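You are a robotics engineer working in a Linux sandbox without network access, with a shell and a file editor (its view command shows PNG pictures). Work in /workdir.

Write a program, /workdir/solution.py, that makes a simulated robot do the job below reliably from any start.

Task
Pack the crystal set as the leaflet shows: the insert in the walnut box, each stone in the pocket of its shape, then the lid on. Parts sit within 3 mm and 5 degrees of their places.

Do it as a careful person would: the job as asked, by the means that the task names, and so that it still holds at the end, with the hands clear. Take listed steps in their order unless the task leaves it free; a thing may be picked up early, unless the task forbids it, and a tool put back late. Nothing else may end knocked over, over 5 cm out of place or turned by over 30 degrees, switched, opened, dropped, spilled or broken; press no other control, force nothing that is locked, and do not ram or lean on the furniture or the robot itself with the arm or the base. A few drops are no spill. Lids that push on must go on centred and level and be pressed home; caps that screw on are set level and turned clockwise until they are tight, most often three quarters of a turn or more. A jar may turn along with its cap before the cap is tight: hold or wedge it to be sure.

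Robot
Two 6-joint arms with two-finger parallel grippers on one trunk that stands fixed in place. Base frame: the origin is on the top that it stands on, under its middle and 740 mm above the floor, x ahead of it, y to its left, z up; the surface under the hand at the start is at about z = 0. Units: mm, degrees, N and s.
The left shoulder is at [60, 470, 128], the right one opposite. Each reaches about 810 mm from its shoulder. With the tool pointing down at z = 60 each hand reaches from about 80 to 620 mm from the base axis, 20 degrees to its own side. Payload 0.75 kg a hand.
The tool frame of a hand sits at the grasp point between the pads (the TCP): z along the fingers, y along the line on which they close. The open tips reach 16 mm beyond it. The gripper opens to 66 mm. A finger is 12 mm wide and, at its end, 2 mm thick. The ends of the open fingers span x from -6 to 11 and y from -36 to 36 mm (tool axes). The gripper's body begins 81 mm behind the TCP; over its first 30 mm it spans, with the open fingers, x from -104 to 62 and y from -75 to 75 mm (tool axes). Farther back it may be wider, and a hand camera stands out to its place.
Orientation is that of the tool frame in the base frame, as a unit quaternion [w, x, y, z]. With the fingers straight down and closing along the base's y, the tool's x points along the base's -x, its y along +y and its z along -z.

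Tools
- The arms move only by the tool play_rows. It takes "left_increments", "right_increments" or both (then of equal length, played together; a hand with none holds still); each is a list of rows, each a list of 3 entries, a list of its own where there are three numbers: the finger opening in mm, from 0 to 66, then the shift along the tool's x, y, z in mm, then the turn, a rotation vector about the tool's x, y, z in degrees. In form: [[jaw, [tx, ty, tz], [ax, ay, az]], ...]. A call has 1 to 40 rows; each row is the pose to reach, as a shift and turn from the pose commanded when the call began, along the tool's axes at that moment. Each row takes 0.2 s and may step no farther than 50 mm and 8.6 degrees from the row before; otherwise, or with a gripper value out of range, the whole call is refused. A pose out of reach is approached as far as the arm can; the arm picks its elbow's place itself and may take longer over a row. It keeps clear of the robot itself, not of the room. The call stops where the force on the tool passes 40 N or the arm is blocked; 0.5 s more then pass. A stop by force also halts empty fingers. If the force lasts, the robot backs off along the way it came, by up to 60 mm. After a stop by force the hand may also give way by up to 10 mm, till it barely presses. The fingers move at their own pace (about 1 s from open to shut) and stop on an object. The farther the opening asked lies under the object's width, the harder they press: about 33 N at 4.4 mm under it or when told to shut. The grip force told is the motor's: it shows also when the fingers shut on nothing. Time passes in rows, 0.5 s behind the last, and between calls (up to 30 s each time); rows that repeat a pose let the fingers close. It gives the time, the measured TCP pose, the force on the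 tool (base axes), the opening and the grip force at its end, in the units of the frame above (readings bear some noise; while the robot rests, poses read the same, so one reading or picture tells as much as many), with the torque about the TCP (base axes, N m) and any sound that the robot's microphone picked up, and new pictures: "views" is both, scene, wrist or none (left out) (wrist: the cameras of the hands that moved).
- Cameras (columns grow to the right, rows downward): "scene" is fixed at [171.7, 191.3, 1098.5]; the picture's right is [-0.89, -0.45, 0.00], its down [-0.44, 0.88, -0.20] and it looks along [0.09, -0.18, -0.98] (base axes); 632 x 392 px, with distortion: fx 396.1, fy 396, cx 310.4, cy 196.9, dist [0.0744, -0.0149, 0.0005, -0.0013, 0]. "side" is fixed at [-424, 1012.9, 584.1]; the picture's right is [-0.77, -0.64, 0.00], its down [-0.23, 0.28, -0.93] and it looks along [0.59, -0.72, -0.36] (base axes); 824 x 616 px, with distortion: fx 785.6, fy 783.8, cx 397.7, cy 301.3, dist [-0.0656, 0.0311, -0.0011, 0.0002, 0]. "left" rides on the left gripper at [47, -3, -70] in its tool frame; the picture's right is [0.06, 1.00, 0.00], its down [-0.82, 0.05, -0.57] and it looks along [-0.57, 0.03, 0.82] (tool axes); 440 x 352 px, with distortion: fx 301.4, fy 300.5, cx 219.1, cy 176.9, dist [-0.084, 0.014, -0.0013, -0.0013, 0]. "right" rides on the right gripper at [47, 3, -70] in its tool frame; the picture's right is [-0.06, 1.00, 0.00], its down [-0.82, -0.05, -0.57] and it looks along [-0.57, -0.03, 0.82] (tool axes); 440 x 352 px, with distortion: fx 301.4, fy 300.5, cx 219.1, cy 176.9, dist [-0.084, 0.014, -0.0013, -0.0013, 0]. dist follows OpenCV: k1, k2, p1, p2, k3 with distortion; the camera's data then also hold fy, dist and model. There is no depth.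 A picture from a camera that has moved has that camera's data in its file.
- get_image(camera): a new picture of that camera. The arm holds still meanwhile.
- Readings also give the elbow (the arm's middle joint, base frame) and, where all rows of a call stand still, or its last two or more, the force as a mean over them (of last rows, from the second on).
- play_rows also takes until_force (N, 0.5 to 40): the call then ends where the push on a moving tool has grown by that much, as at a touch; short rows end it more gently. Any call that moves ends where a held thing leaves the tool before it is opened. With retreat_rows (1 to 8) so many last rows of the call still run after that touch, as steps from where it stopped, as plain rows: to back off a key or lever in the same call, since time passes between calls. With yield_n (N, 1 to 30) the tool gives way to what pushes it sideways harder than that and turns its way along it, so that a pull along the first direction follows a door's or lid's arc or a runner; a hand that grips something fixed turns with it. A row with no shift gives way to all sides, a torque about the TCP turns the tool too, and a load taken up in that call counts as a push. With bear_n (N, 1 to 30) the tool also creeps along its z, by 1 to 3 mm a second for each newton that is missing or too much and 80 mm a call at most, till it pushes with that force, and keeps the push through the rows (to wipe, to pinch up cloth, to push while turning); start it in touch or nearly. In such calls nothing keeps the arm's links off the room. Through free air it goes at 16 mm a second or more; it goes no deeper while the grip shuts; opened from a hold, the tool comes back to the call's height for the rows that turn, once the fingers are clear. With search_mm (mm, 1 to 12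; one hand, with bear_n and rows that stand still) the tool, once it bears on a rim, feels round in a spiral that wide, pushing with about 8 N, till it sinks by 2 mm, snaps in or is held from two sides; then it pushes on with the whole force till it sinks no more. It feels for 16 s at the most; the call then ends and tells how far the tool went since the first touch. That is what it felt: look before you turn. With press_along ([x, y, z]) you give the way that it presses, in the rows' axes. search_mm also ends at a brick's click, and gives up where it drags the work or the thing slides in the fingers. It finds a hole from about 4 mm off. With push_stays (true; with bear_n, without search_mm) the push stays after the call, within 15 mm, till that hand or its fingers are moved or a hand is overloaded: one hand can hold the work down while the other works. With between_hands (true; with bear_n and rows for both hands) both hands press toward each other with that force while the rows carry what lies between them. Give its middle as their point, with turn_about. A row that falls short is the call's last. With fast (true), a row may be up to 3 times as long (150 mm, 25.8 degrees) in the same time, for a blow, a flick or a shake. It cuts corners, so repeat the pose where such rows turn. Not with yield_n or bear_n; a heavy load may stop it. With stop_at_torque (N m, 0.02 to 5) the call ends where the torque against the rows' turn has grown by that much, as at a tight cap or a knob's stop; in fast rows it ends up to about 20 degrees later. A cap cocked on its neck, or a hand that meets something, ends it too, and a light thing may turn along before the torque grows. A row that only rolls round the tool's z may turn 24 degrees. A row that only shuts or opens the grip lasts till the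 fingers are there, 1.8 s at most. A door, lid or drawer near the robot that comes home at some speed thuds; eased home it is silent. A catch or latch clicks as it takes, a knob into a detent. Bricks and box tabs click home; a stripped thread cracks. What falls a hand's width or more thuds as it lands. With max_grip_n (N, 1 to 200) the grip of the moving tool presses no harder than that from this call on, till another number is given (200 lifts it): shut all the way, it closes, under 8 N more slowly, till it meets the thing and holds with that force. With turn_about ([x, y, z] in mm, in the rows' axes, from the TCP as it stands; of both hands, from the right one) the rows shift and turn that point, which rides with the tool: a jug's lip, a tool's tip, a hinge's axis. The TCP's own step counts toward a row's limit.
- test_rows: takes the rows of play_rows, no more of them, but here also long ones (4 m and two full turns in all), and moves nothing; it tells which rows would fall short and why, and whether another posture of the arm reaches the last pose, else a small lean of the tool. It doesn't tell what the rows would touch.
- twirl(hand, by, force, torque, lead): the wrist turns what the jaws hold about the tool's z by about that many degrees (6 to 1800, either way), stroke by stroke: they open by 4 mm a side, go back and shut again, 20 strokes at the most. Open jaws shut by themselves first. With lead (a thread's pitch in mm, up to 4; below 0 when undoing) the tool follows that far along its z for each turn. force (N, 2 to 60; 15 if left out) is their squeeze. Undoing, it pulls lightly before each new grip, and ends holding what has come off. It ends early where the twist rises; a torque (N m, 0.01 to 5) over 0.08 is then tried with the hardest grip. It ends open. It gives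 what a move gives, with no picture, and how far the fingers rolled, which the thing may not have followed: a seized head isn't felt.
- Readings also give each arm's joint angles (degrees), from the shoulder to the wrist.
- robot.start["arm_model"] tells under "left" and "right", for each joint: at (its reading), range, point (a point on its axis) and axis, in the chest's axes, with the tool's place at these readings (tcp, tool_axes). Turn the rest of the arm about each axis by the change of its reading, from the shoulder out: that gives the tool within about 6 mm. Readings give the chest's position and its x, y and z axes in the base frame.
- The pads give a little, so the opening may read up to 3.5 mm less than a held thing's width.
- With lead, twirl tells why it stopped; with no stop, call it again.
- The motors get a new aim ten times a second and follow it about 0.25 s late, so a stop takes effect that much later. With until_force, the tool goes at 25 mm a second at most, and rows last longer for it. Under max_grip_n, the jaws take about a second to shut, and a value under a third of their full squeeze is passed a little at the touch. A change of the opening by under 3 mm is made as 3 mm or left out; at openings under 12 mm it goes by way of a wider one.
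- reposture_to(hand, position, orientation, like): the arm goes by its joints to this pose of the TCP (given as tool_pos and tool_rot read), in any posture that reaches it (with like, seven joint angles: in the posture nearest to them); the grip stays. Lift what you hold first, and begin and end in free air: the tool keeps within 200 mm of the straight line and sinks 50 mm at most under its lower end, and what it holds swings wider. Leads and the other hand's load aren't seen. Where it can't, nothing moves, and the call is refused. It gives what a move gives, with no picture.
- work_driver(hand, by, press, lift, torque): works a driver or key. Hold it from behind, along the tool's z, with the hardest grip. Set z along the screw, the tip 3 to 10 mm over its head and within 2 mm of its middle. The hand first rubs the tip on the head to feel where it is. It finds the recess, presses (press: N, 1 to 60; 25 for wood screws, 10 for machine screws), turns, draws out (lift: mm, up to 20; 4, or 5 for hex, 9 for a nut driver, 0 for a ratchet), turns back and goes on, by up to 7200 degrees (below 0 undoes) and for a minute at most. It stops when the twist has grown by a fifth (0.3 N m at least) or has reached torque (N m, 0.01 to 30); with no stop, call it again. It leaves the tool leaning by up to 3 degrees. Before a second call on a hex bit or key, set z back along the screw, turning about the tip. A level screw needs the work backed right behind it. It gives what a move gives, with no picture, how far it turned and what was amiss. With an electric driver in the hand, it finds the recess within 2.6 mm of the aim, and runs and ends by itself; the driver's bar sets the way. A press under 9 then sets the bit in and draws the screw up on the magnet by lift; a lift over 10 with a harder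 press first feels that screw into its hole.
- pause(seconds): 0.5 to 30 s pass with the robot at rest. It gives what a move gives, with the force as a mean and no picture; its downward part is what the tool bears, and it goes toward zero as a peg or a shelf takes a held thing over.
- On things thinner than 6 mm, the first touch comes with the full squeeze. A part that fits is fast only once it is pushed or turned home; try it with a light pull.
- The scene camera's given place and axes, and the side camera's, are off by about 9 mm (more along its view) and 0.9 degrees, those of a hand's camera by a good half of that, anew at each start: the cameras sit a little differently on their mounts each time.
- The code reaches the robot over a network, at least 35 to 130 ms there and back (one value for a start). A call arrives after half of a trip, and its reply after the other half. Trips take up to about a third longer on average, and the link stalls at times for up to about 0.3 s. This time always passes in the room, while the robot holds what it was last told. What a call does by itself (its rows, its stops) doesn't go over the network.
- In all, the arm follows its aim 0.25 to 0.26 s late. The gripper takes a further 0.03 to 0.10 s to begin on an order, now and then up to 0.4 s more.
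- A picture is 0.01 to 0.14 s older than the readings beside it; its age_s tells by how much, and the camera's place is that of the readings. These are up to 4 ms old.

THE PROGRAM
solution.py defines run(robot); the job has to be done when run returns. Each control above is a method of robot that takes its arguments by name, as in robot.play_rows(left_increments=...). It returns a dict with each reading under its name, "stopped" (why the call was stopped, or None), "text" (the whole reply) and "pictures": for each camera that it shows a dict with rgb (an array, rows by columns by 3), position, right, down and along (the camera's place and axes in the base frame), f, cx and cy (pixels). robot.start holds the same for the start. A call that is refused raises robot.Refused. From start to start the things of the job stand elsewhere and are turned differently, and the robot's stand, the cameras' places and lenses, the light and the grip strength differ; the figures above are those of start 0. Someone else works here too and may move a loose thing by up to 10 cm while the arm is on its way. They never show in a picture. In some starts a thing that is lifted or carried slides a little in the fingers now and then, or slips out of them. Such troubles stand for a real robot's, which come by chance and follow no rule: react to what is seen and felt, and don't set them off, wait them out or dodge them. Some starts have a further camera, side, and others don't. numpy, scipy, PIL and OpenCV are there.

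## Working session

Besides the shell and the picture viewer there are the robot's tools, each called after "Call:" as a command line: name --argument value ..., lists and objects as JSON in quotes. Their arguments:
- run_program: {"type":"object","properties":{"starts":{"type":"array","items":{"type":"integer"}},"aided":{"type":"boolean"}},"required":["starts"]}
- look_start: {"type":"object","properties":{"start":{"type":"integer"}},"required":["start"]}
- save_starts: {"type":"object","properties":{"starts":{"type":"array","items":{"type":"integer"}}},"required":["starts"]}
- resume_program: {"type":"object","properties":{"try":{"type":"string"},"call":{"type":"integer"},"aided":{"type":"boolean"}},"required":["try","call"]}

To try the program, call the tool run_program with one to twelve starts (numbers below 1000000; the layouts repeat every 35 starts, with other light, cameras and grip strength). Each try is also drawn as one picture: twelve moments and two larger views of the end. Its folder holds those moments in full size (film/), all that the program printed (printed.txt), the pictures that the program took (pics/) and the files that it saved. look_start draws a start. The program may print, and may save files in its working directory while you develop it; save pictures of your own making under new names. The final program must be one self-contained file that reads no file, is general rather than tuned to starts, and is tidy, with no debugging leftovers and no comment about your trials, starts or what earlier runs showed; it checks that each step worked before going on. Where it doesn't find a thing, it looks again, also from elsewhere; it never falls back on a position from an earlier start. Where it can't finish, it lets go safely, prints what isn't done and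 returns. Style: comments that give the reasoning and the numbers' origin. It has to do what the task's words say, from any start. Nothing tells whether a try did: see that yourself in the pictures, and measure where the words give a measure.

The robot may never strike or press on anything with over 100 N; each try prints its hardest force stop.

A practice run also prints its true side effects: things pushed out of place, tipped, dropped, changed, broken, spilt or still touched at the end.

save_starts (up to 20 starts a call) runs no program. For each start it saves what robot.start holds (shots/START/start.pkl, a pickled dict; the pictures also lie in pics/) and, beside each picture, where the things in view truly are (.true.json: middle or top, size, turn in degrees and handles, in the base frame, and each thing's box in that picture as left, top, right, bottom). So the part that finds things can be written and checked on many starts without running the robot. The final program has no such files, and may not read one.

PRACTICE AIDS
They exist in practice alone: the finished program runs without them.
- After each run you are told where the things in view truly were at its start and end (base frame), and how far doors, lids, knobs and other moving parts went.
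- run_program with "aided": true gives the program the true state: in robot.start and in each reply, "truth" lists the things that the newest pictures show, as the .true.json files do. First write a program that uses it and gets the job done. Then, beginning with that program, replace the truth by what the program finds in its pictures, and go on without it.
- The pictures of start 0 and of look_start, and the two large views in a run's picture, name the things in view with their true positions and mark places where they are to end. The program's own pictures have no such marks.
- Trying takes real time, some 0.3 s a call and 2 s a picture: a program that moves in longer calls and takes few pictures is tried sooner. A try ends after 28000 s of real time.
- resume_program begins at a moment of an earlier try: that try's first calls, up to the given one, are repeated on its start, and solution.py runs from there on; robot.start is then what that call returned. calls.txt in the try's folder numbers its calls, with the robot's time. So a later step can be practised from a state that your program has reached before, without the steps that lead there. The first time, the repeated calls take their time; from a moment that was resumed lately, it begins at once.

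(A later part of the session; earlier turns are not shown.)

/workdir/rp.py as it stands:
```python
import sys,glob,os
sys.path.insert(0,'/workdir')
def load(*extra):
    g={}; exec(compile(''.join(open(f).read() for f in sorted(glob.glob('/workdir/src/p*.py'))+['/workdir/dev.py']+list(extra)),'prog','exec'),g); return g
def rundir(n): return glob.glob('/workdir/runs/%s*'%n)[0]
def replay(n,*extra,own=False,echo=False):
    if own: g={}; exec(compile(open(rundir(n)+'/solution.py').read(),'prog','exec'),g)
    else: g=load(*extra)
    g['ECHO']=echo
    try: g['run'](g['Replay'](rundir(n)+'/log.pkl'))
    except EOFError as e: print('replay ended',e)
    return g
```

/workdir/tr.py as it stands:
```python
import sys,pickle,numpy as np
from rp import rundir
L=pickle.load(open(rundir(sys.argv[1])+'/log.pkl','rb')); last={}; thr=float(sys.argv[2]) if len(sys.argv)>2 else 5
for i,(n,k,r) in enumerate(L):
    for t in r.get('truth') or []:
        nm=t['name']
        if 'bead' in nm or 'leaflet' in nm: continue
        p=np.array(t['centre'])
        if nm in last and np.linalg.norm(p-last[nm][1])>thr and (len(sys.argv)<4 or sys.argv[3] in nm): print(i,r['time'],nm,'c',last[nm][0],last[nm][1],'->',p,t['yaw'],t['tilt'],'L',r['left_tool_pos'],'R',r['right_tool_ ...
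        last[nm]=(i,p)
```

Call:
run_program --starts '[17]' --aided true

```text
start 17: the program ran to its end; ended at 597 s after 265 calls; force stops 0; side effects: none; picture: runs/010_start17/film.png
truly, at the start (base frame, mm): pocket insert middle [185.0, 260.0, 11.0], turned 9.0 degrees; jasper cube middle [312.0, -417.0, 15.0], turned -98.0 degrees; carnelian drop middle [284.0, -328.0, 15.0], turned -43.0 degrees; calcite star middle [197.0, -368.0, 15.0], turned -103.0 degrees; aventurine heart middle [398.0, -377.0, 15.0], turned -148.0 degrees; amazonite oval middle [224.0, -304.0, 15.0], turned -53.0 degrees; lapis diamond middle [254.0, -392.0, 15.0], turned -138.0 degrees; amethyst point middle [341.0, -353.0, 18.0], turned -93.0 degrees; walnut lid middle [384.0, 390.0, 17.0], turned -12.0 degrees; leaflet middle [521.0, -9.0, 133.0], turned -89.0 degrees; walnut box middle [224.0, -40.0, 10.0], turned -90.0 degrees; sorting tray middle [298.0, -373.0, 5.0], turned -113.0 degrees; barrel bead middle [208.0, -559.0, 22.0], turned -90.0 degrees
truly, at the end (base frame, mm): pocket insert middle [201.0, 241.0, 18.0], turned 10.0 degrees; jasper cube middle [312.0, -417.0, 15.0], turned -98.0 degrees; carnelian drop middle [284.0, -328.0, 15.0], turned -43.0 degrees; calcite star middle [197.0, -368.0, 15.0], turned -103.0 degrees; aventurine heart middle [398.0, -377.0, 15.0], turned -148.0 degrees; amazonite oval middle [224.0, -304.0, 15.0], turned -53.0 degrees; lapis diamond middle [254.0, -392.0, 15.0], turned -138.0 degrees; amethyst point middle [341.0, -353.0, 18.0], turned -93.0 degrees; walnut lid middle [387.0, 401.0, 17.0], turned -16.0 degrees; sorting tray middle [298.0, -373.0, 5.0], turned -113.0 degrees; barrel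 bead middle [208.0, -559.0, 22.0], turned -90.0 degrees; walnut box middle [200.0, 241.0, 10.0], turned 10.0 degrees; round bead middle [208.0, -615.0, 19.0], turned -90.0 degrees; wheel bead middle [264.0, -615.0, 15.0], turned -90.0 degrees; bead board middle [264.0, -615.0, 7.0], turned -90.0 degrees; faceted bead middle [320.0, -615.0, 18.0], turned -90.0 degrees
the way of the insert is blocked; looking again
the insert has slipped out of the fingers while it is put back
the insert does not go down into its place; looking again
the insert is not where it was; looking again
the insert is not where it was; looking again
the insert is not where it was; looking again
the insert is not where it was; looking again
the insert is not where it was; looking again
the insert is not where it was; looking again
the insert is not where it was; looking again
the insert is not where it was; looking again
Stopped: the insert would not go into its place. Not packed: insert, cube, drop, star, heart, oval, diamond, amethyst, lid.
calls 266 pics 97 real 374 sim 597.2
```

```bash
cd /workdir && grep -v "   fit" runs/010_start17/notes.txt | cut -c1-200 | head -75; python3 tr.py 010 4 | cut -c1-150 | head -30
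```

```text
#32-32 locate insert True [189.89 259.7    0.01] 9.27
#32-32 locate cube True [ 316.49 -417.2     4.01] 82.19
#32-32 locate drop True [ 288.04 -329.33    4.13] -42.82
#32-32 locate star True [ 200.62 -368.17    4.09] 16.84
#32-32 locate heart True [ 403.6  -377.91    3.99] -147.77
#32-32 locate oval True [ 227.97 -303.6     4.  ] 127.3
#32-32 locate diamond True [ 257.64 -392.22    3.94] 42.06
#32-32 locate amethyst True [ 345.39 -352.92    4.13] 28.59
#32-32 locate lid True [387.67 389.82   0.16] -12.37
     n35 e [-0.63 -1.43  2.34 -0.37 -0.08 -0.49] F [-0.1  0.2  2.8] spot  step [ 0.8  1.9 -3.   0.   0.   0. ]
#32-37 take left insert w 46.5 grip [0.] off [ 0.03 -0.07 -1.67 -0.19  0.14 -0.6 ] at [189.29 262.27  -0.07]
#38-38 measure_held insert [ 0.07  0.1  -0.25  0.01 -0.16 -0.13]
  STOP 39 stopped in row 4 (left hand): the held thing left the tool; the commanded pose is now the measured one
#40-41 set_down !! Mishap('the insert has slipped out of the fingers')
#43-43 locate insert True [207.13 242.48  -0.01] 10.63
     n46 e [-1.96  0.01  0.68  0.25  0.29 -0.64] F [-0.7 -1.3  2.9] spot  step [ 2.5 -0.   0.   0.   0.   0. ]
     n47 e [-0.52  1.37 -0.44  0.38  0.38 -0.53] F [-0.2  0.6  0.8] spot  step [ 0.7 -1.8 -0.   0.   0.   0. ]
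     n48 e [-0.81  2.02 -2.09  0.71  0.59 -0.52] F [-0.9  3.2  0.7] spot  step [ 1.  -2.5  2.9  0.   0.   0. ]
     n49 e [ 0.78 -0.97  0.17  0.42  0.4  -0.44] F [-0.6  3.2 -0.5] spot  step [-1.1  1.4  0.   0.   0.   0. ]
     n50 e [ 0.7  -1.18  0.33  0.42  0.41 -0.45] F [-1.   1.  -0.7] spot  step [-1.   1.6  0.   0.   0.   0. ]
     n51 e [ 0.34 -1.29  0.28  0.48  0.4  -0.52] F [-0.3 -0.3  0.2] spot  step [-0.5  1.8  0.   0.   0.   0. ]
#43-53 take left insert w 46.5 grip [0.] off [-0.66  0.52 -0.99  1.01 -0.45 -0.54] at [208.26 245.08   0.07]
#54-54 measure_held insert [-0.13  0.21 -6.49  1.03  0.1  -0.32]
#57-57 measure_held insert [-0.25  0.14 -6.39  1.    0.15 -0.35]
#58-58 measure_held insert [-0.31  0.11 -6.33  0.98  0.19 -0.36]
#59-59 measure_held insert [-0.31  0.1  -6.31  0.96  0.2  -0.37]
     n59 e [-0.29  0.85 20.44  0.25  0.1  -0.35] F [-0.5 -1.4  0.6] spot 0 step [ 0.4 -1.2 -2.4  0.   0.   0.3]
     n60 e [-0.87  1.84 15.45  0.83  0.12  0.04] F [-0.7  4.  -0.7] spot 0 step [ 0.   0.  -2.5  0.   0.   0. ]
     n61 e [-0.41  0.34 14.86  0.49  0.03  0.04] F [0.1 1.  0.2] spot 0 step [ 0.   0.  -2.5  0.   0.   0. ]
     n62 e [-0.29 -0.31 14.13  0.36 -0.02  0.03] F [-1.3  2.   3.3] spot 1 step [ 0.5  0.6 -1.3  0.   0.   0. ]
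     n63 e [-1.34 -0.96 12.98  0.16 -0.09  0.03] F [ 0.7 -2.1  3.7] spot 1 step [ 1.2  0.9 -1.2  0.   0.   0. ]
     n64 e [-1.09 -1.27 12.1   0.05 -0.14  0.03] F [ 0.9 -2.2  7.6] spot 1 step [1.  1.1 0.4 0.  0.  0. ]
     n65 e [-1.09 -1.25 11.69  0.03 -0.15  0.03] F [ 0.3 -3.2  6.9] spot 1 step [1.  1.1 0.1 0.  0.  0. ]
     n66 e [-0.96 -0.85 10.7   0.04 -0.02  0.03] F [ 1.  -6.6  9.5] spot 1 step [1.1 1.  1.2 0.  0.  0. ]
     n67 e [-0.91 -0.59 10.21  0.03  0.07 -0.02] F [ 1.6 -7.3  7.7] spot 1 step [ 1.2  0.8  0.4  0.   0.  -0. ]
     n68 e [-0.62  0.03  9.74 -0.01  0.07 -0.05] F [  0.6 -10.4   9.5] spot 2 step [ 1.  -0.   1.2  0.   0.  -0. ]
     n69 e [ 0.08 -1.04  9.74 -0.02  0.12 -0.03] F [-2.1 -3.9  4.6] spot 2 step [-0.1  1.4 -0.8  0.   0.  -0. ]
     n70 e [ 0.47  0.05  9.26  0.08  0.18 -0.08] F [  0.7 -10.1   7.8] spot 3 step [-0.8 -0.1  0.5  0.   0.  -0. ]
     n71 e [ 1.75  0.27  9.22  0.12  0.21 -0.07] F [  1.2 -10.3   8.7] spot 3 step [-1.5 -0.2  0.8  0.   0.  -0. ]
     n72 e [ 1.65  0.69  8.86  0.13  0.22 -0.07] F [  2.4 -11.9   7.6] spot 3 step [-1.4 -0.6  0.4  0.   0.  -0. ]
     n73 e [ 1.69  0.65  8.91  0.07  0.18 -0.08] F [ 2.3 -9.9  1.8] spot 3 step [ 0.   0.  -1.9  0.   0.   0. ]
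     n74 e [ 1.69  0.65  8.91  0.07  0.18 -0.08] F [ 2.3 -8.1  6.6] spot 3 step [-1.4 -0.5 -0.   0.   0.  -0. ]
     n75 e [ 1.7   0.65  8.92  0.07  0.17 -0.08] F [ 2.  -7.3  4.5] spot 3 step [-1.4 -0.5 -0.8  0.   0.  -0. ]
     n76 e [ 1.65  0.73  8.77  0.06  0.11 -0.05] F [ 1.8 -7.3  8.1] spot 3 step [-1.4 -0.6  0.6  0.   0.  -0. ]
     n77 e [ 1.74  0.74  8.79  0.11 -0.04 -0.1 ] F [ 2.8 -4.6  3.1] spot 3 step [ 0.   0.  -1.4  0.   0.   0. ]
     n78 e [ 1.74  0.74  8.79  0.11 -0.04 -0.1 ] F [ 2.4 -5.4  3.9] spot 4 step [-1.4 -0.6 -1.1  0.   0.  -0. ]
     n79 e [ 2.34  1.87  8.79  0.13 -0.09 -0.07] F [ 2.8 -5.9  7.7] spot 4 step [-1.2 -0.9  0.4  0.   0.  -0. ]
     n80 e [ 2.29  1.82  8.73  0.16 -0.22 -0.06] F [ 3.  -1.9  4.7] spot 4 step [-1.2 -0.9 -0.8  0.   0.  -0. ]
     n81 e [ 1.65  1.73  8.89  0.21 -0.31  0.1 ] F [2.  1.1 4.6] spot 4 step [-1.  -1.1 -0.8  0.   0.   0. ]
     n82 e [ 0.82  1.36  8.81  0.2  -0.31  0.19] F [1.5 3.6 4.9] spot 4 step [-0.8 -1.3 -0.7  0.   0.  -0.2]
     n83 e [ 0.82  1.36  8.9   0.19 -0.32  0.19] F [2.  6.8 2.6] spot 4 step [ 0.   0.  -1.6  0.   0.   0. ]
     n84 e [ 0.88  1.37  8.82  0.21 -0.36  0.18] F [0.8 7.2 6.4] spot 4 step [-0.8 -1.3 -0.1  0.   0.  -0.2]
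     n85 e [ 0.18  0.51  8.68  0.34 -0.35  0.04] F [0.6 8.6 4.5] spot 5 step [-0.3 -0.8 -0.8  0.   0.   0. ]
     n86 e [-0.52  1.46  8.6   0.42 -0.3   0.05] F [ 0.8 10.2  5.7] spot 5 step [ 0.5 -1.4 -0.4  0.   0.   0. ]
     n87 e [-0.65 -0.26  8.45  0.38 -0.33  0.06] F [ 0.4 10.   6.3] spot 5 step [ 1.   0.4 -0.1  0.   0.   0. ]
     n88 e [-0.62 -0.52  8.45  0.4  -0.32  0.06] F [-1.  10.   6.3] spot 5 step [ 0.9  0.7 -0.1  0.   0.   0. ]
     n89 e [-0.64 -0.45  8.49  0.44 -0.31  0.06] F [-0.3 10.3  6.5] spot 5 step [ 0.9  0.7 -0.   0.   0.   0. ]
     n90 e [-0.61 -0.53  8.51  0.44 -0.3   0.06] F [-0.6  7.3  8. ] spot 5 step [0.9 0.8 0.6 0.  0.  0. ]
     n91 e [-0.66 -0.62  8.51  0.41 -0.26  0.08] F [0.2 0.9 9.3] spot 6 step [0.9 0.9 1.1 0.  0.  0. ]
     n92 e [-1.84 -0.6   8.51  0.41 -0.25  0.03] F [ 1.5 -1.1  9.2] spot 6 step [1.4 0.5 1.  0.  0.  0. ]
     n93 e [-1.91 -0.57  8.49  0.39 -0.14  0.03] F [ 0.1 -1.1  9.3] spot 6 step [1.4 0.4 1.1 0.  0.  0. ]
     n94 e [-1.91 -0.57  8.43  0.35 -0.15  0.03] F [ 1.1 -3.5 10.5] spot 6 step [1.4 0.4 1.5 0.  0.  0. ]
     n95 e [-1.96 -0.63  8.45  0.31 -0.06  0.01] F [-0.6 -4.   5.1] spot 6 step [ 1.4  0.5 -0.6  0.   0.   0. ]
     n96 e [-1.92 -0.63  8.45  0.29 -0.02  0.03] F [-0.9 -1.8  5.2] spot 6 step [ 1.4  0.5 -0.6  0.   0.   0. ]
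     n97 e [-1.79 -0.59  8.45  0.25  0.09  0.06] F [-0.7 -4.3  6.5] spot 7 step [ 1.4  0.5 -0.   0.   0.   0. ]
     n98 e [-3.31 -1.68  8.08  0.22  0.22 -0.07] F [-1.7 -4.6  6.2] spot 7 step [ 1.3  0.7 -0.2  0.   0.  -0. ]
     n99 e [-3.04 -1.63  8.01  0.2   0.25 -0.23] F [-1.5 -6.1  7.7] spot 7 step [1.3 0.7 0.4 0.  0.  0.2]
     n100 e [-2.61 -1.37  8.01  0.17  0.39 -0.33] F [-2.9 -3.8  7.5] spot 7 step [1.3 0.7 0.4 0.  0.  0.3]
     n101 e [-0.63 -0.71  8.07  0.13  0.52 -0.07] F [-3.2 -0.7  4.8] spot 7 step [ 0.9  1.  -0.7  0.   0.  -0. ]
     n102 e [-0.62 -0.63  8.07  0.14  0.52 -0.07] F [-1.5 -6.2  6.9] spot 7 step [ 0.9  0.9  0.1  0.   0.  -0. ]
     n103 e [-0.66 -0.6   7.98  0.1   0.62 -0.03] F [-2.7 -7.8  8.5] spot 8 step [ 0.9  0.8  0.8  0.   0.  -0. ]
     n104 e [-0.23 -2.09  7.97  0.06  0.68 -0.06] F [ -2.5 -10.    7.8] spot 8 step [ 0.2  1.5  0.5  0.   0.  -0. ]
     n105 e [-0.05 -1.6   7.71 -0.16  0.69 -0.07] F [ -0.6 -11.8   8.1] spot 8 step [ 0.   1.5  0.6  0.   0.  -0. ]
     n106 e [ 0.07  0.2   7.22 -0.17  0.81 -0.17] F [ -0.6 -14.5   7.7] spot 9 step [0.  0.  0.4 0.  0.  0.2]
     n107 e [ 1.36 -0.71  7.23 -0.21  0.8  -0.17] F [ -1.1 -14.2   7.1] spot 9 step [-1.3  0.7  0.2  0.   0.   0.2]
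38 108.4 pocket insert c 37 [185. 261.  11.] -> [186. 259.  61.] 9.0 1 L [189.5, 263.9, 75.0] R [233.6, -404.9, 218.8]
39 110.2 pocket insert c 38 [186. 259.  61.] -> [204. 242.  11.] 11.0 0 L [244.7, 253.7, 73.6] R [233.6, -404.9, 218.8]
54 130.6 pocket insert c 53 [204. 244.  11.] -> [204. 245.  51.] 11.0 1 L [207.0, 248.8, 72.1] R [233.5, -405.0, 219.0]
55 135.3 pocket insert c 54 [204. 245.  51.] -> [275. 250.  57.] -67.0 0 L [276.1, 251.0, 78.5] R [233.5, -405.0, 219.0]
56 139.8 pocket insert c 55 [275. 250.  57.] -> [232.   7.  53.] -90.0 1 L [234.1, 9.7, 74.2] R [233.5, -405.0, 219.1]
57 141.4 pocket insert c 56 [232.   7.  53.] -> [224. -38.  53.] -90.0 1 L [227.3, -35.6, 73.7] R [233.5, -405.0, 219.1]
58 142.8 pocket insert c 57 [224. -38.  53.] -> [224. -39.  46.] -90.0 0 L [227.4, -36.1, 66.1] R [233.5, -405.0, 219.1]
59 144.0 pocket insert c 58 [224. -39.  46.] -> [224. -39.  35.] -90.0 0 L [227.1, -35.9, 55.5] R [233.5, -405.0, 219.1]
60 144.8 pocket insert c 59 [224. -39.  35.] -> [224. -38.  30.] -90.0 1 L [226.5, -35.2, 50.5] R [233.5, -405.0, 219.1]
156 219.8 pocket insert c 155 [222. -42.  21.] -> [219. -41.  47.] -90.0 2 L [222.3, -40.5, 65.8] R [233.4, -405.2, 219.4]
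156 219.8 walnut box c 155 [223. -42.  10.] -> [220. -40.  36.] -90.0 2 L [222.3, -40.5, 65.8] R [233.4, -405.2, 219.4]
157 224.6 pocket insert c 156 [219. -41.  47.] -> [273. 247.  55.] -89.0 2 L [274.2, 246.3, 74.7] R [233.4, -405.2, 219.4]
157 224.6 walnut lid c 156 [384. 390.  17.] -> [387. 400.  17.] -16.0 0 L [274.2, 246.3, 74.7] R [233.4, -405.2, 219.4]
157 224.6 walnut box c 156 [220. -40.  36.] -> [274. 247.  44.] -89.0 2 L [274.2, 246.3, 74.7] R [233.4, -405.2, 219.4]
159 230.9 pocket insert c 158 [273. 247.  55.] -> [205. 242.  57.] 11.0 2 L [209.3, 246.6, 76.4] R [233.4, -405.2, 219.4]
159 230.9 walnut box c 158 [273. 248.  44.] -> [204. 242.  46.] 11.0 2 L [209.3, 246.6, 76.4] R [233.4, -405.2, 219.4]
160 233.2 pocket insert c 159 [205. 242.  57.] -> [201. 240.  20.] 10.0 0 L [206.9, 244.6, 40.2] R [233.4, -405.2, 219.4]
160 233.2 walnut box c 159 [204. 242.  46.] -> [201. 240.  10.] 10.0 0 L [206.9, 244.6, 40.2] R [233.4, -405.2, 219.4]
163 236.1 pocket insert c 162 [201. 240.  18.] -> [200. 245.  25.] 10.0 14 L [207.4, 242.2, 37.3] R [233.4, -405.2, 219.4]
163 236.1 walnut box c 162 [201. 240.  10.] -> [200. 243.  17.] 10.0 14 L [207.4, 242.2, 37.3] R [233.4, -405.2, 219.4]
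164 238.4 pocket insert c 163 [200. 245.  25.] -> [201. 241.  18.] 10.0 0 L [208.3, 241.7, 82.2] R [233.4, -405.2, 219.4]
164 238.4 walnut box c 163 [200. 243.  17.] -> [200. 241.  10.] 10.0 0 L [208.3, 241.7, 82.2] R [233.4, -405.2, 219.4]
```

View /workdir/runs/010_start17/film.png

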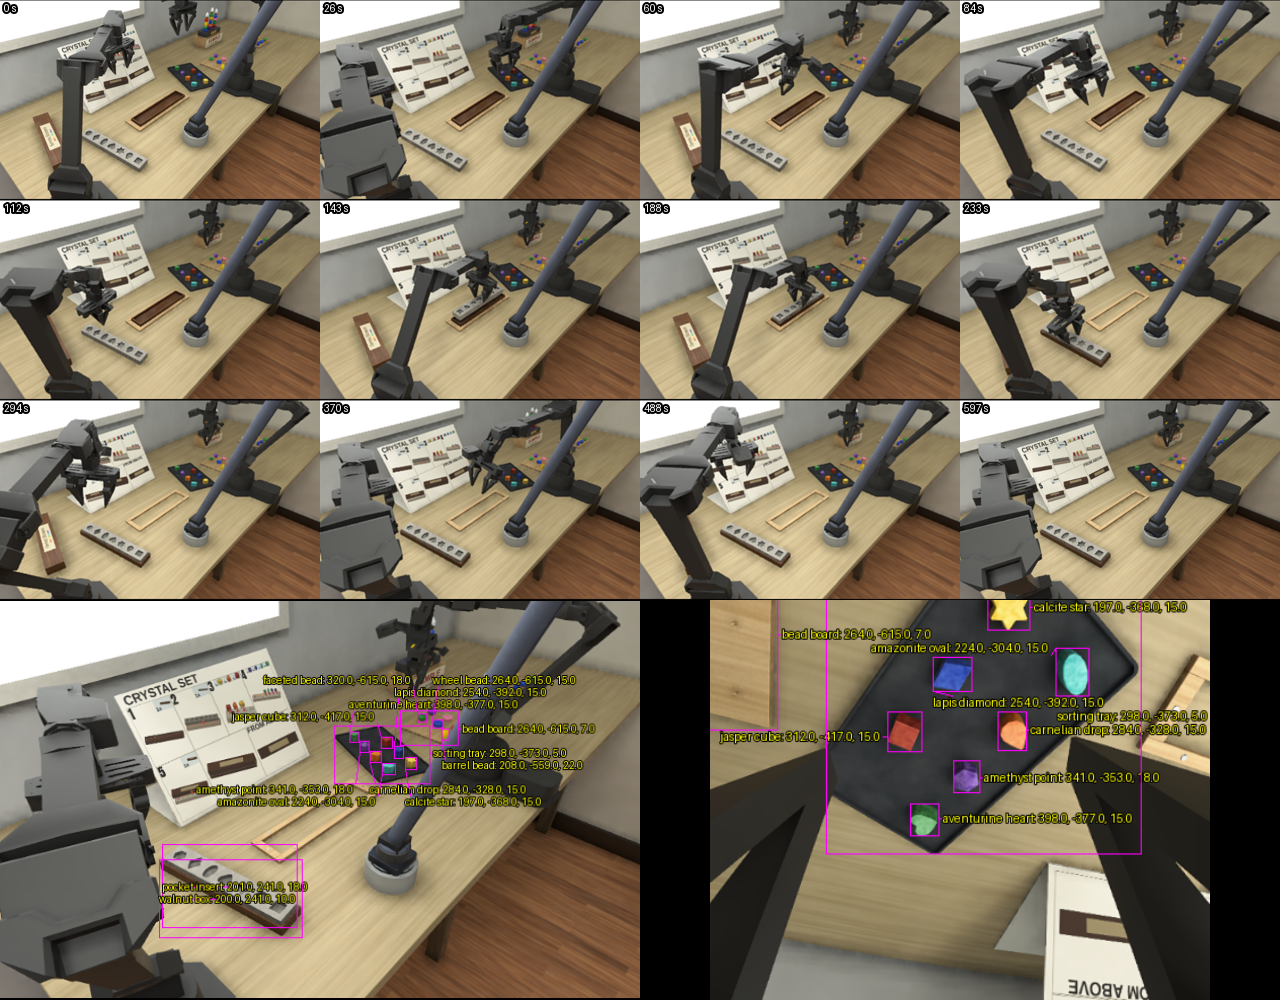

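```bash
cd /workdir && grep -v "   fit" runs/010_start17/notes.txt | cut -c1-120 | sed -n '76,135p' | awk 'NR%3==0 || NR>46'; python3 - <<'E'
import pickle
L=pickle.load(open('/workdir/runs/010_start17/log.pkl','rb'))
for i in list(range(58,72))+list(range(72,156,8))+list(range(155,166)):
    r=L[i][2]; T={t['name']:t for t in r.get('truth') or []}
    print(i,r['left_tool_pos'],r['left_force'],r['left_torque'],r['left_grip_width'],[ (T[k]['centre'],T[k]['tilt'],T[k]['foot_top_z']) for k in('pocket insert','walnut box') if k in T],[k for k in r if 'sound' in k or 'hear' in k])
print(L[39][2]['text'][-300:],L[39][2]['left_grip_width'])
E
```

```text
     n110 e [ 1.36 -0.79  7.13 -0.84  0.57 -0.18] F [  3.4 -19.9   6.3] spot 9 step [-1.3  0.8 -0.1  0.   0.   0.2]
     n113 e [ 2.96 -0.86  7.18 -1.46  0.17  0.3 ] F [  6.2 -26.5   4.4] spot 10 step [-1.4  0.4 -0.9  0.   0.  -0.3]
     n116 e [ 2.76 -0.92  7.14 -2.16 -0.29 -0.06] F [  8.  -29.6   5. ] spot 10 step [-1.4  0.5 -0.6  0.   0.  -0. ]
     n119 e [ 2.7   0.32  7.14 -2.41 -0.66 -0.39] F [  9.2 -30.3   5.6] spot 11 step [-1.5 -0.2 -0.4  0.   0.   0.4]
     n122 e [ 2.36  0.9   6.82 -2.33 -0.92 -0.03] F [ 11.8 -28.1   5.3] spot 11 step [-1.4 -0.5 -0.5  0.   0.  -0. ]
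     n125 e [ 2.39  2.56  6.81 -2.28 -1.06  0.06] F [ 11.1 -22.2   4.5] spot 12 step [-1.  -1.1 -0.8  0.   0.   0. ]
     n128 e [ 2.05  2.82  6.67 -2.14 -1.33  0.09] F [  8.1 -11.    1.2] spot 12 step [ 0.   0.  -2.2  0.   0.   0. ]
     n131 e [ 2.08  2.78  6.79 -2.12 -1.37  0.2 ] F [ 9.  -7.3  4.7] spot 13 step [-0.9 -1.2 -0.8  0.   0.  -0.2]
     n134 e [ 0.58  4.91  6.19 -1.26 -1.28  0.7 ] F [5.8 1.5 7.7] spot 13 step [-0.2 -1.5  0.4  0.   0.  -0.4]
     n137 e [ 0.48  5.21  5.98 -0.14 -1.21  0.63] F [ 4.5 10.7  8.4] spot 14 step [-0.1 -1.5  0.7  0.   0.  -0.4]
     n140 e [-1.22  3.    5.51  0.41 -1.14  0.16] F [ 4.7 10.2  8. ] spot 14 step [ 0.6 -1.4  0.6  0.   0.  -0.2]
     n143 e [-1.01  2.14  5.27  0.94 -1.01 -0.28] F [-0.4 19.   8.4] spot 15 step [ 0.6 -1.4  0.7  0.   0.   0.3]
     n146 e [-2.78  2.29  5.13  2.13 -0.66 -0.45] F [-0.8 24.6  9.4] spot 15 step [ 1.2 -1.   1.1  0.   0.   0.4]
     n149 e [-2.64  1.62  4.77  2.8  -0.34  0.05] F [-4.2 31.   7.6] spot 16 step [ 1.3 -0.8  0.4  0.   0.   0. ]
     n152 e [-4.09 -0.75  4.34  2.75 -0.01  0.02] F [-5.6 30.1  6. ] spot 16 step [ 1.5  0.3 -0.2  0.   0.   0. ]
     n154 e [-4.17 -0.9   4.41  2.73  0.22 -0.1 ] F [-7.2 29.6  5.8] spot 16 step [ 1.5  0.3 -0.3  0.   0.  -0. ]
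#59-155 lower !! Mishap('the insert does not go down into its place')
#156-156 measure_held insert [-1.31  0.36 -4.24  1.94 -1.41 -0.14]
#159-159 measure_held insert [-0.58  0.35 -4.3   1.82 -3.37 -0.09]
     n160 e None F [-0.6  2.2 13. ] spot  step [ 0.  0. -2.  0.  0.  0.]
     n161 e None F [-1.7  4.2 15.2] spot  step [ 0.  0. -2.  0.  0.  0.]
#155-164 set_down insert [-2.64 -2.6   0.    0.    0.   -0.55]
#166-166 locate insert False [206.01 240.36   0.03] 10.21
#167-167 locate insert False [206.01 240.36   0.03] 10.21
#167-167 locate insert False [206.01 240.36   0.03] 10.21
#169-169 locate insert False [206.01 240.36   0.03] 10.21
#169-169 locate insert False [206.01 240.36   0.03] 10.21
#171-171 locate insert False [206.01 240.36   0.03] 10.21
#171-171 locate insert False [206.01 240.36   0.03] 10.21
58 [227.4, -36.1, 66.1] [0.6, -2.4, 1.3] [0.13, 0.05, -0.01] 46.2 [([224.0, -39.0, 46.0], 0, [34.0, 57.0]), ([224.0, -40.0, 10.0], 0, [0.0, 20.0])] []
59 [227.1, -35.9, 55.5] [-0.5, -1.4, 0.6] [0.11, 0.04, 0.0] 46.2 [([224.0, -39.0, 35.0], 0, [23.0, 47.0]), ([224.0, -40.0, 10.0], 0, [0.0, 20.0])] []
60 [226.5, -35.2, 50.5] [-0.7, 4.0, -0.7] [0.04, 0.01, 0.0] 46.2 [([224.0, -38.0, 30.0], 1, [17.0, 43.0]), ([224.0, -40.0, 10.0], 0, [0.0, 20.0])] []
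61 [226.9, -36.4, 49.9] [0.1, 1.0, 0.2] [0.1, 0.03, 0.02] 46.2 [([224.0, -39.0, 30.0], 1, [17.0, 42.0]), ([224.0, -40.0, 10.0], 0, [0.0, 20.0])] []
62 [227.0, -37.1, 49.2] [-1.3, 2.0, 3.3] [0.15, 0.06, -0.05] 46.2 [([224.0, -40.0, 29.0], 0, [17.0, 41.0]), ([224.0, -40.0, 10.0], 0, [0.0, 20.0])] []
63 [227.2, -37.6, 48.0] [0.7, -2.1, 3.7] [0.12, 0.05, 0.02] 46.2 [([224.0, -41.0, 28.0], 0, [16.0, 39.0]), ([224.0, -40.0, 10.0], 0, [0.0, 20.0])] []
64 [227.4, -37.8, 47.1] [0.9, -2.2, 7.6] [0.1, 0.04, 0.0] 46.2 [([224.0, -41.0, 27.0], 0, [15.0, 38.0]), ([224.0, -40.0, 10.0], 0, [0.0, 20.0])] []
65 [227.4, -37.8, 46.7] [0.3, -3.2, 6.9] [0.11, 0.03, 0.03] 46.2 [([224.0, -41.0, 26.0], 0, [15.0, 38.0]), ([224.0, -40.0, 10.0], 0, [0.0, 20.0])] []
66 [227.6, -37.5, 45.7] [1.0, -6.6, 9.5] [0.11, 0.02, 0.05] 46.2 [([225.0, -41.0, 25.0], 0, [14.0, 37.0]), ([224.0, -40.0, 10.0], 0, [0.0, 20.0])] []
67 [227.7, -37.1, 45.2] [1.6, -7.3, 7.7] [0.02, 0.04, 0.03] 46.2 [([225.0, -40.0, 25.0], 0, [14.0, 36.0]), ([224.0, -40.0, 10.0], 0, [0.0, 20.0])] []
68 [227.9, -36.4, 44.8] [0.6, -10.4, 9.5] [0.15, 0.03, 0.09] 46.2 [([225.0, -40.0, 24.0], 0, [13.0, 36.0]), ([224.0, -40.0, 10.0], 0, [0.0, 20.0])] []
69 [228.0, -36.3, 44.8] [-2.1, -3.9, 4.6] [-0.2, -0.07, 0.13] 46.2 [([225.0, -40.0, 24.0], 0, [13.0, 36.0]), ([224.0, -40.0, 10.0], 0, [0.0, 20.0])] []
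70 [228.4, -35.4, 44.3] [0.7, -10.1, 7.8] [0.03, 0.03, 0.05] 46.2 [([225.0, -39.0, 24.0], 1, [12.0, 36.0]), ([225.0, -39.0, 10.0], 0, [0.0, 20.0])] []
71 [228.4, -35.2, 44.3] [1.2, -10.3, 8.7] [-0.03, 0.01, 0.01] 46.2 [([225.0, -38.0, 24.0], 1, [12.0, 36.0]), ([225.0, -39.0, 10.0], 0, [0.0, 20.0])] []
72 [228.3, -34.8, 43.9] [2.4, -11.9, 7.6] [0.11, 0.08, -0.01] 46.2 [([225.0, -38.0, 24.0], 1, [12.0, 36.0]), ([225.0, -39.0, 10.0], 0, [0.0, 20.0])] []
80 [228.0, -34.7, 43.7] [3.0, -1.9, 4.7] [-0.07, 0.12, -0.13] 46.2 [([225.0, -38.0, 24.0], 0, [12.0, 35.0]), ([225.0, -39.0, 10.0], 0, [0.0, 20.0])] []
88 [225.7, -38.3, 43.5] [-1.0, 10.0, 6.3] [-0.1, -0.15, 0.02] 46.2 [([223.0, -42.0, 23.0], 0, [11.0, 35.0]), ([223.0, -42.0, 10.0], 0, [0.0, 20.0])] []
96 [225.9, -38.4, 43.5] [-0.9, -1.8, 5.2] [0.16, -0.13, 0.18] 46.2 [([223.0, -42.0, 23.0], 0, [11.0, 35.0]), ([223.0, -41.0, 10.0], 0, [0.0, 20.0])] []
104 [229.3, -37.2, 43.0] [-2.5, -10.0, 7.8] [0.14, -0.03, 0.12] 46.2 [([226.0, -40.0, 23.0], 1, [10.0, 35.0]), ([226.0, -40.0, 10.0], 0, [0.0, 20.0])] []
112 [229.4, -34.1, 42.1] [4.5, -22.1, 4.8] [-0.07, 0.2, -0.22] 46.2 [([226.0, -38.0, 22.0], 1, [10.0, 34.0]), ([225.0, -38.0, 10.0], 0, [0.0, 20.0])] []
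120 [227.1, -32.8, 41.8] [10.0, -29.1, 4.8] [-0.19, -0.09, -0.15] 46.2 [([224.0, -38.0, 22.0], 0, [10.0, 33.0]), ([224.0, -39.0, 10.0], 0, [0.0, 20.0])] []
128 [225.8, -32.5, 41.5] [8.1, -11.0, 1.2] [-0.44, -0.33, -0.33] 46.2 [([223.0, -38.0, 22.0], 1, [10.0, 34.0]), ([224.0, -39.0, 10.0], 1, [0.0, 21.0])] []
136 [224.8, -32.6, 41.0] [3.9, 9.4, 8.3] [-0.15, -0.09, 0.15] 46.2 [([222.0, -38.0, 21.0], 1, [10.0, 33.0]), ([222.0, -39.0, 10.0], 0, [0.0, 20.0])] []
144 [224.6, -37.4, 40.2] [1.5, 23.6, 9.4] [0.03, -0.14, 0.12] 46.2 [([222.0, -42.0, 21.0], 1, [9.0, 33.0]), ([222.0, -42.0, 10.0], 0, [0.0, 20.0])] []
152 [225.0, -40.4, 39.3] [-5.6, 30.1, 6.0] [0.17, -0.15, -0.06] 46.2 [([222.0, -42.0, 21.0], 1, [8.0, 33.0]), ([223.0, -42.0, 10.0], 0, [0.0, 20.0])] []
155 [225.1, -40.7, 39.4] [-7.0, 30.3, 7.0] [0.15, -0.07, -0.07] 46.2 [([222.0, -42.0, 21.0], 0, [8.0, 33.0]), ([223.0, -42.0, 10.0], 0, [0.0, 20.0])] []
156 [222.3, -40.5, 65.8] [-0.7, 2.0, -4.1] [-0.15, -0.05, 0.01] 46.2 [([219.0, -41.0, 47.0], 2, [30.0, 64.0]), ([220.0, -40.0, 36.0], 2, [21.0, 52.0])] []
157 [274.2, 246.3, 74.7] [2.9, -3.5, -3.2] [-0.01, -0.01, -0.03] 46.2 [([273.0, 247.0, 55.0], 2, [40.0, 70.0]), ([274.0, 247.0, 44.0], 2, [29.0, 59.0])] []
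158 [277.3, 251.0, 74.9] [3.8, -2.9, -2.3] [0.04, 0.0, -0.02] 46.2 [([273.0, 247.0, 55.0], 2, [40.0, 70.0]), ([273.0, 248.0, 44.0], 2, [29.0, 60.0])] []
159 [209.3, 246.6, 76.4] [2.7, -3.2, -2.3] [0.1, 0.05, -0.03] 46.2 [([205.0, 242.0, 57.0], 2, [41.0, 72.0]), ([204.0, 242.0, 46.0], 2, [31.0, 62.0])] []
160 [206.9, 244.6, 40.2] [-0.6, 2.2, 13.0] [0.23, 0.05, -0.02] 46.2 [([201.0, 240.0, 20.0], 0, [8.0, 32.0]), ([201.0, 240.0, 10.0], 0, [0.0, 20.0])] []
161 [206.9, 244.7, 39.2] [-1.7, 4.2, 15.2] [0.23, 0.07, 0.01] 46.2 [([201.0, 240.0, 20.0], 1, [8.0, 32.0]), ([201.0, 240.0, 10.0], 0, [0.0, 20.0])] []
162 [206.9, 244.7, 38.1] [-2.9, 5.3, 17.1] [0.2, 0.07, 0.01] 46.2 [([201.0, 240.0, 18.0], 1, [7.0, 30.0]), ([201.0, 240.0, 10.0], 0, [0.0, 20.0])] []
163 [207.4, 242.2, 37.3] [-0.6, -0.5, 15.5] [0.4, 0.02, 0.05] 65.7 [([200.0, 245.0, 25.0], 14, [8.0, 42.0]), ([200.0, 243.0, 17.0], 14, [0.0, 33.0])] []
164 [208.3, 241.7, 82.2] [0.7, -0.1, -3.4] [-0.1, -0.04, 0.01] 66.0 [([201.0, 241.0, 18.0], 0, [7.0, 30.0]), ([200.0, 241.0, 10.0], 0, [0.0, 20.0])] []
165 [208.7, 242.2, 98.4] [-0.2, -0.2, -3.1] [-0.09, -0.02, 0.02] 66.0 [([201.0, 241.0, 18.0], 0, [7.0, 30.0]), ([200.0, 241.0, 10.0], 0, [0.0, 20.0])] []
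right_elbow: [-47.9, -507.1, 412.0]
left joints allow a turn about the tool's z of: [220.0, -120.0]
chest position: [0.1, 0.1, 128.0]
chest axes: [[1.0, 0.0, 0.0], [0.0, 1.0, 0.0], [0.0, 0.0, 1.0]]
stopped in row 4 (left hand): the held thing left the tool; the commanded pose is now the measured one 25.4
```

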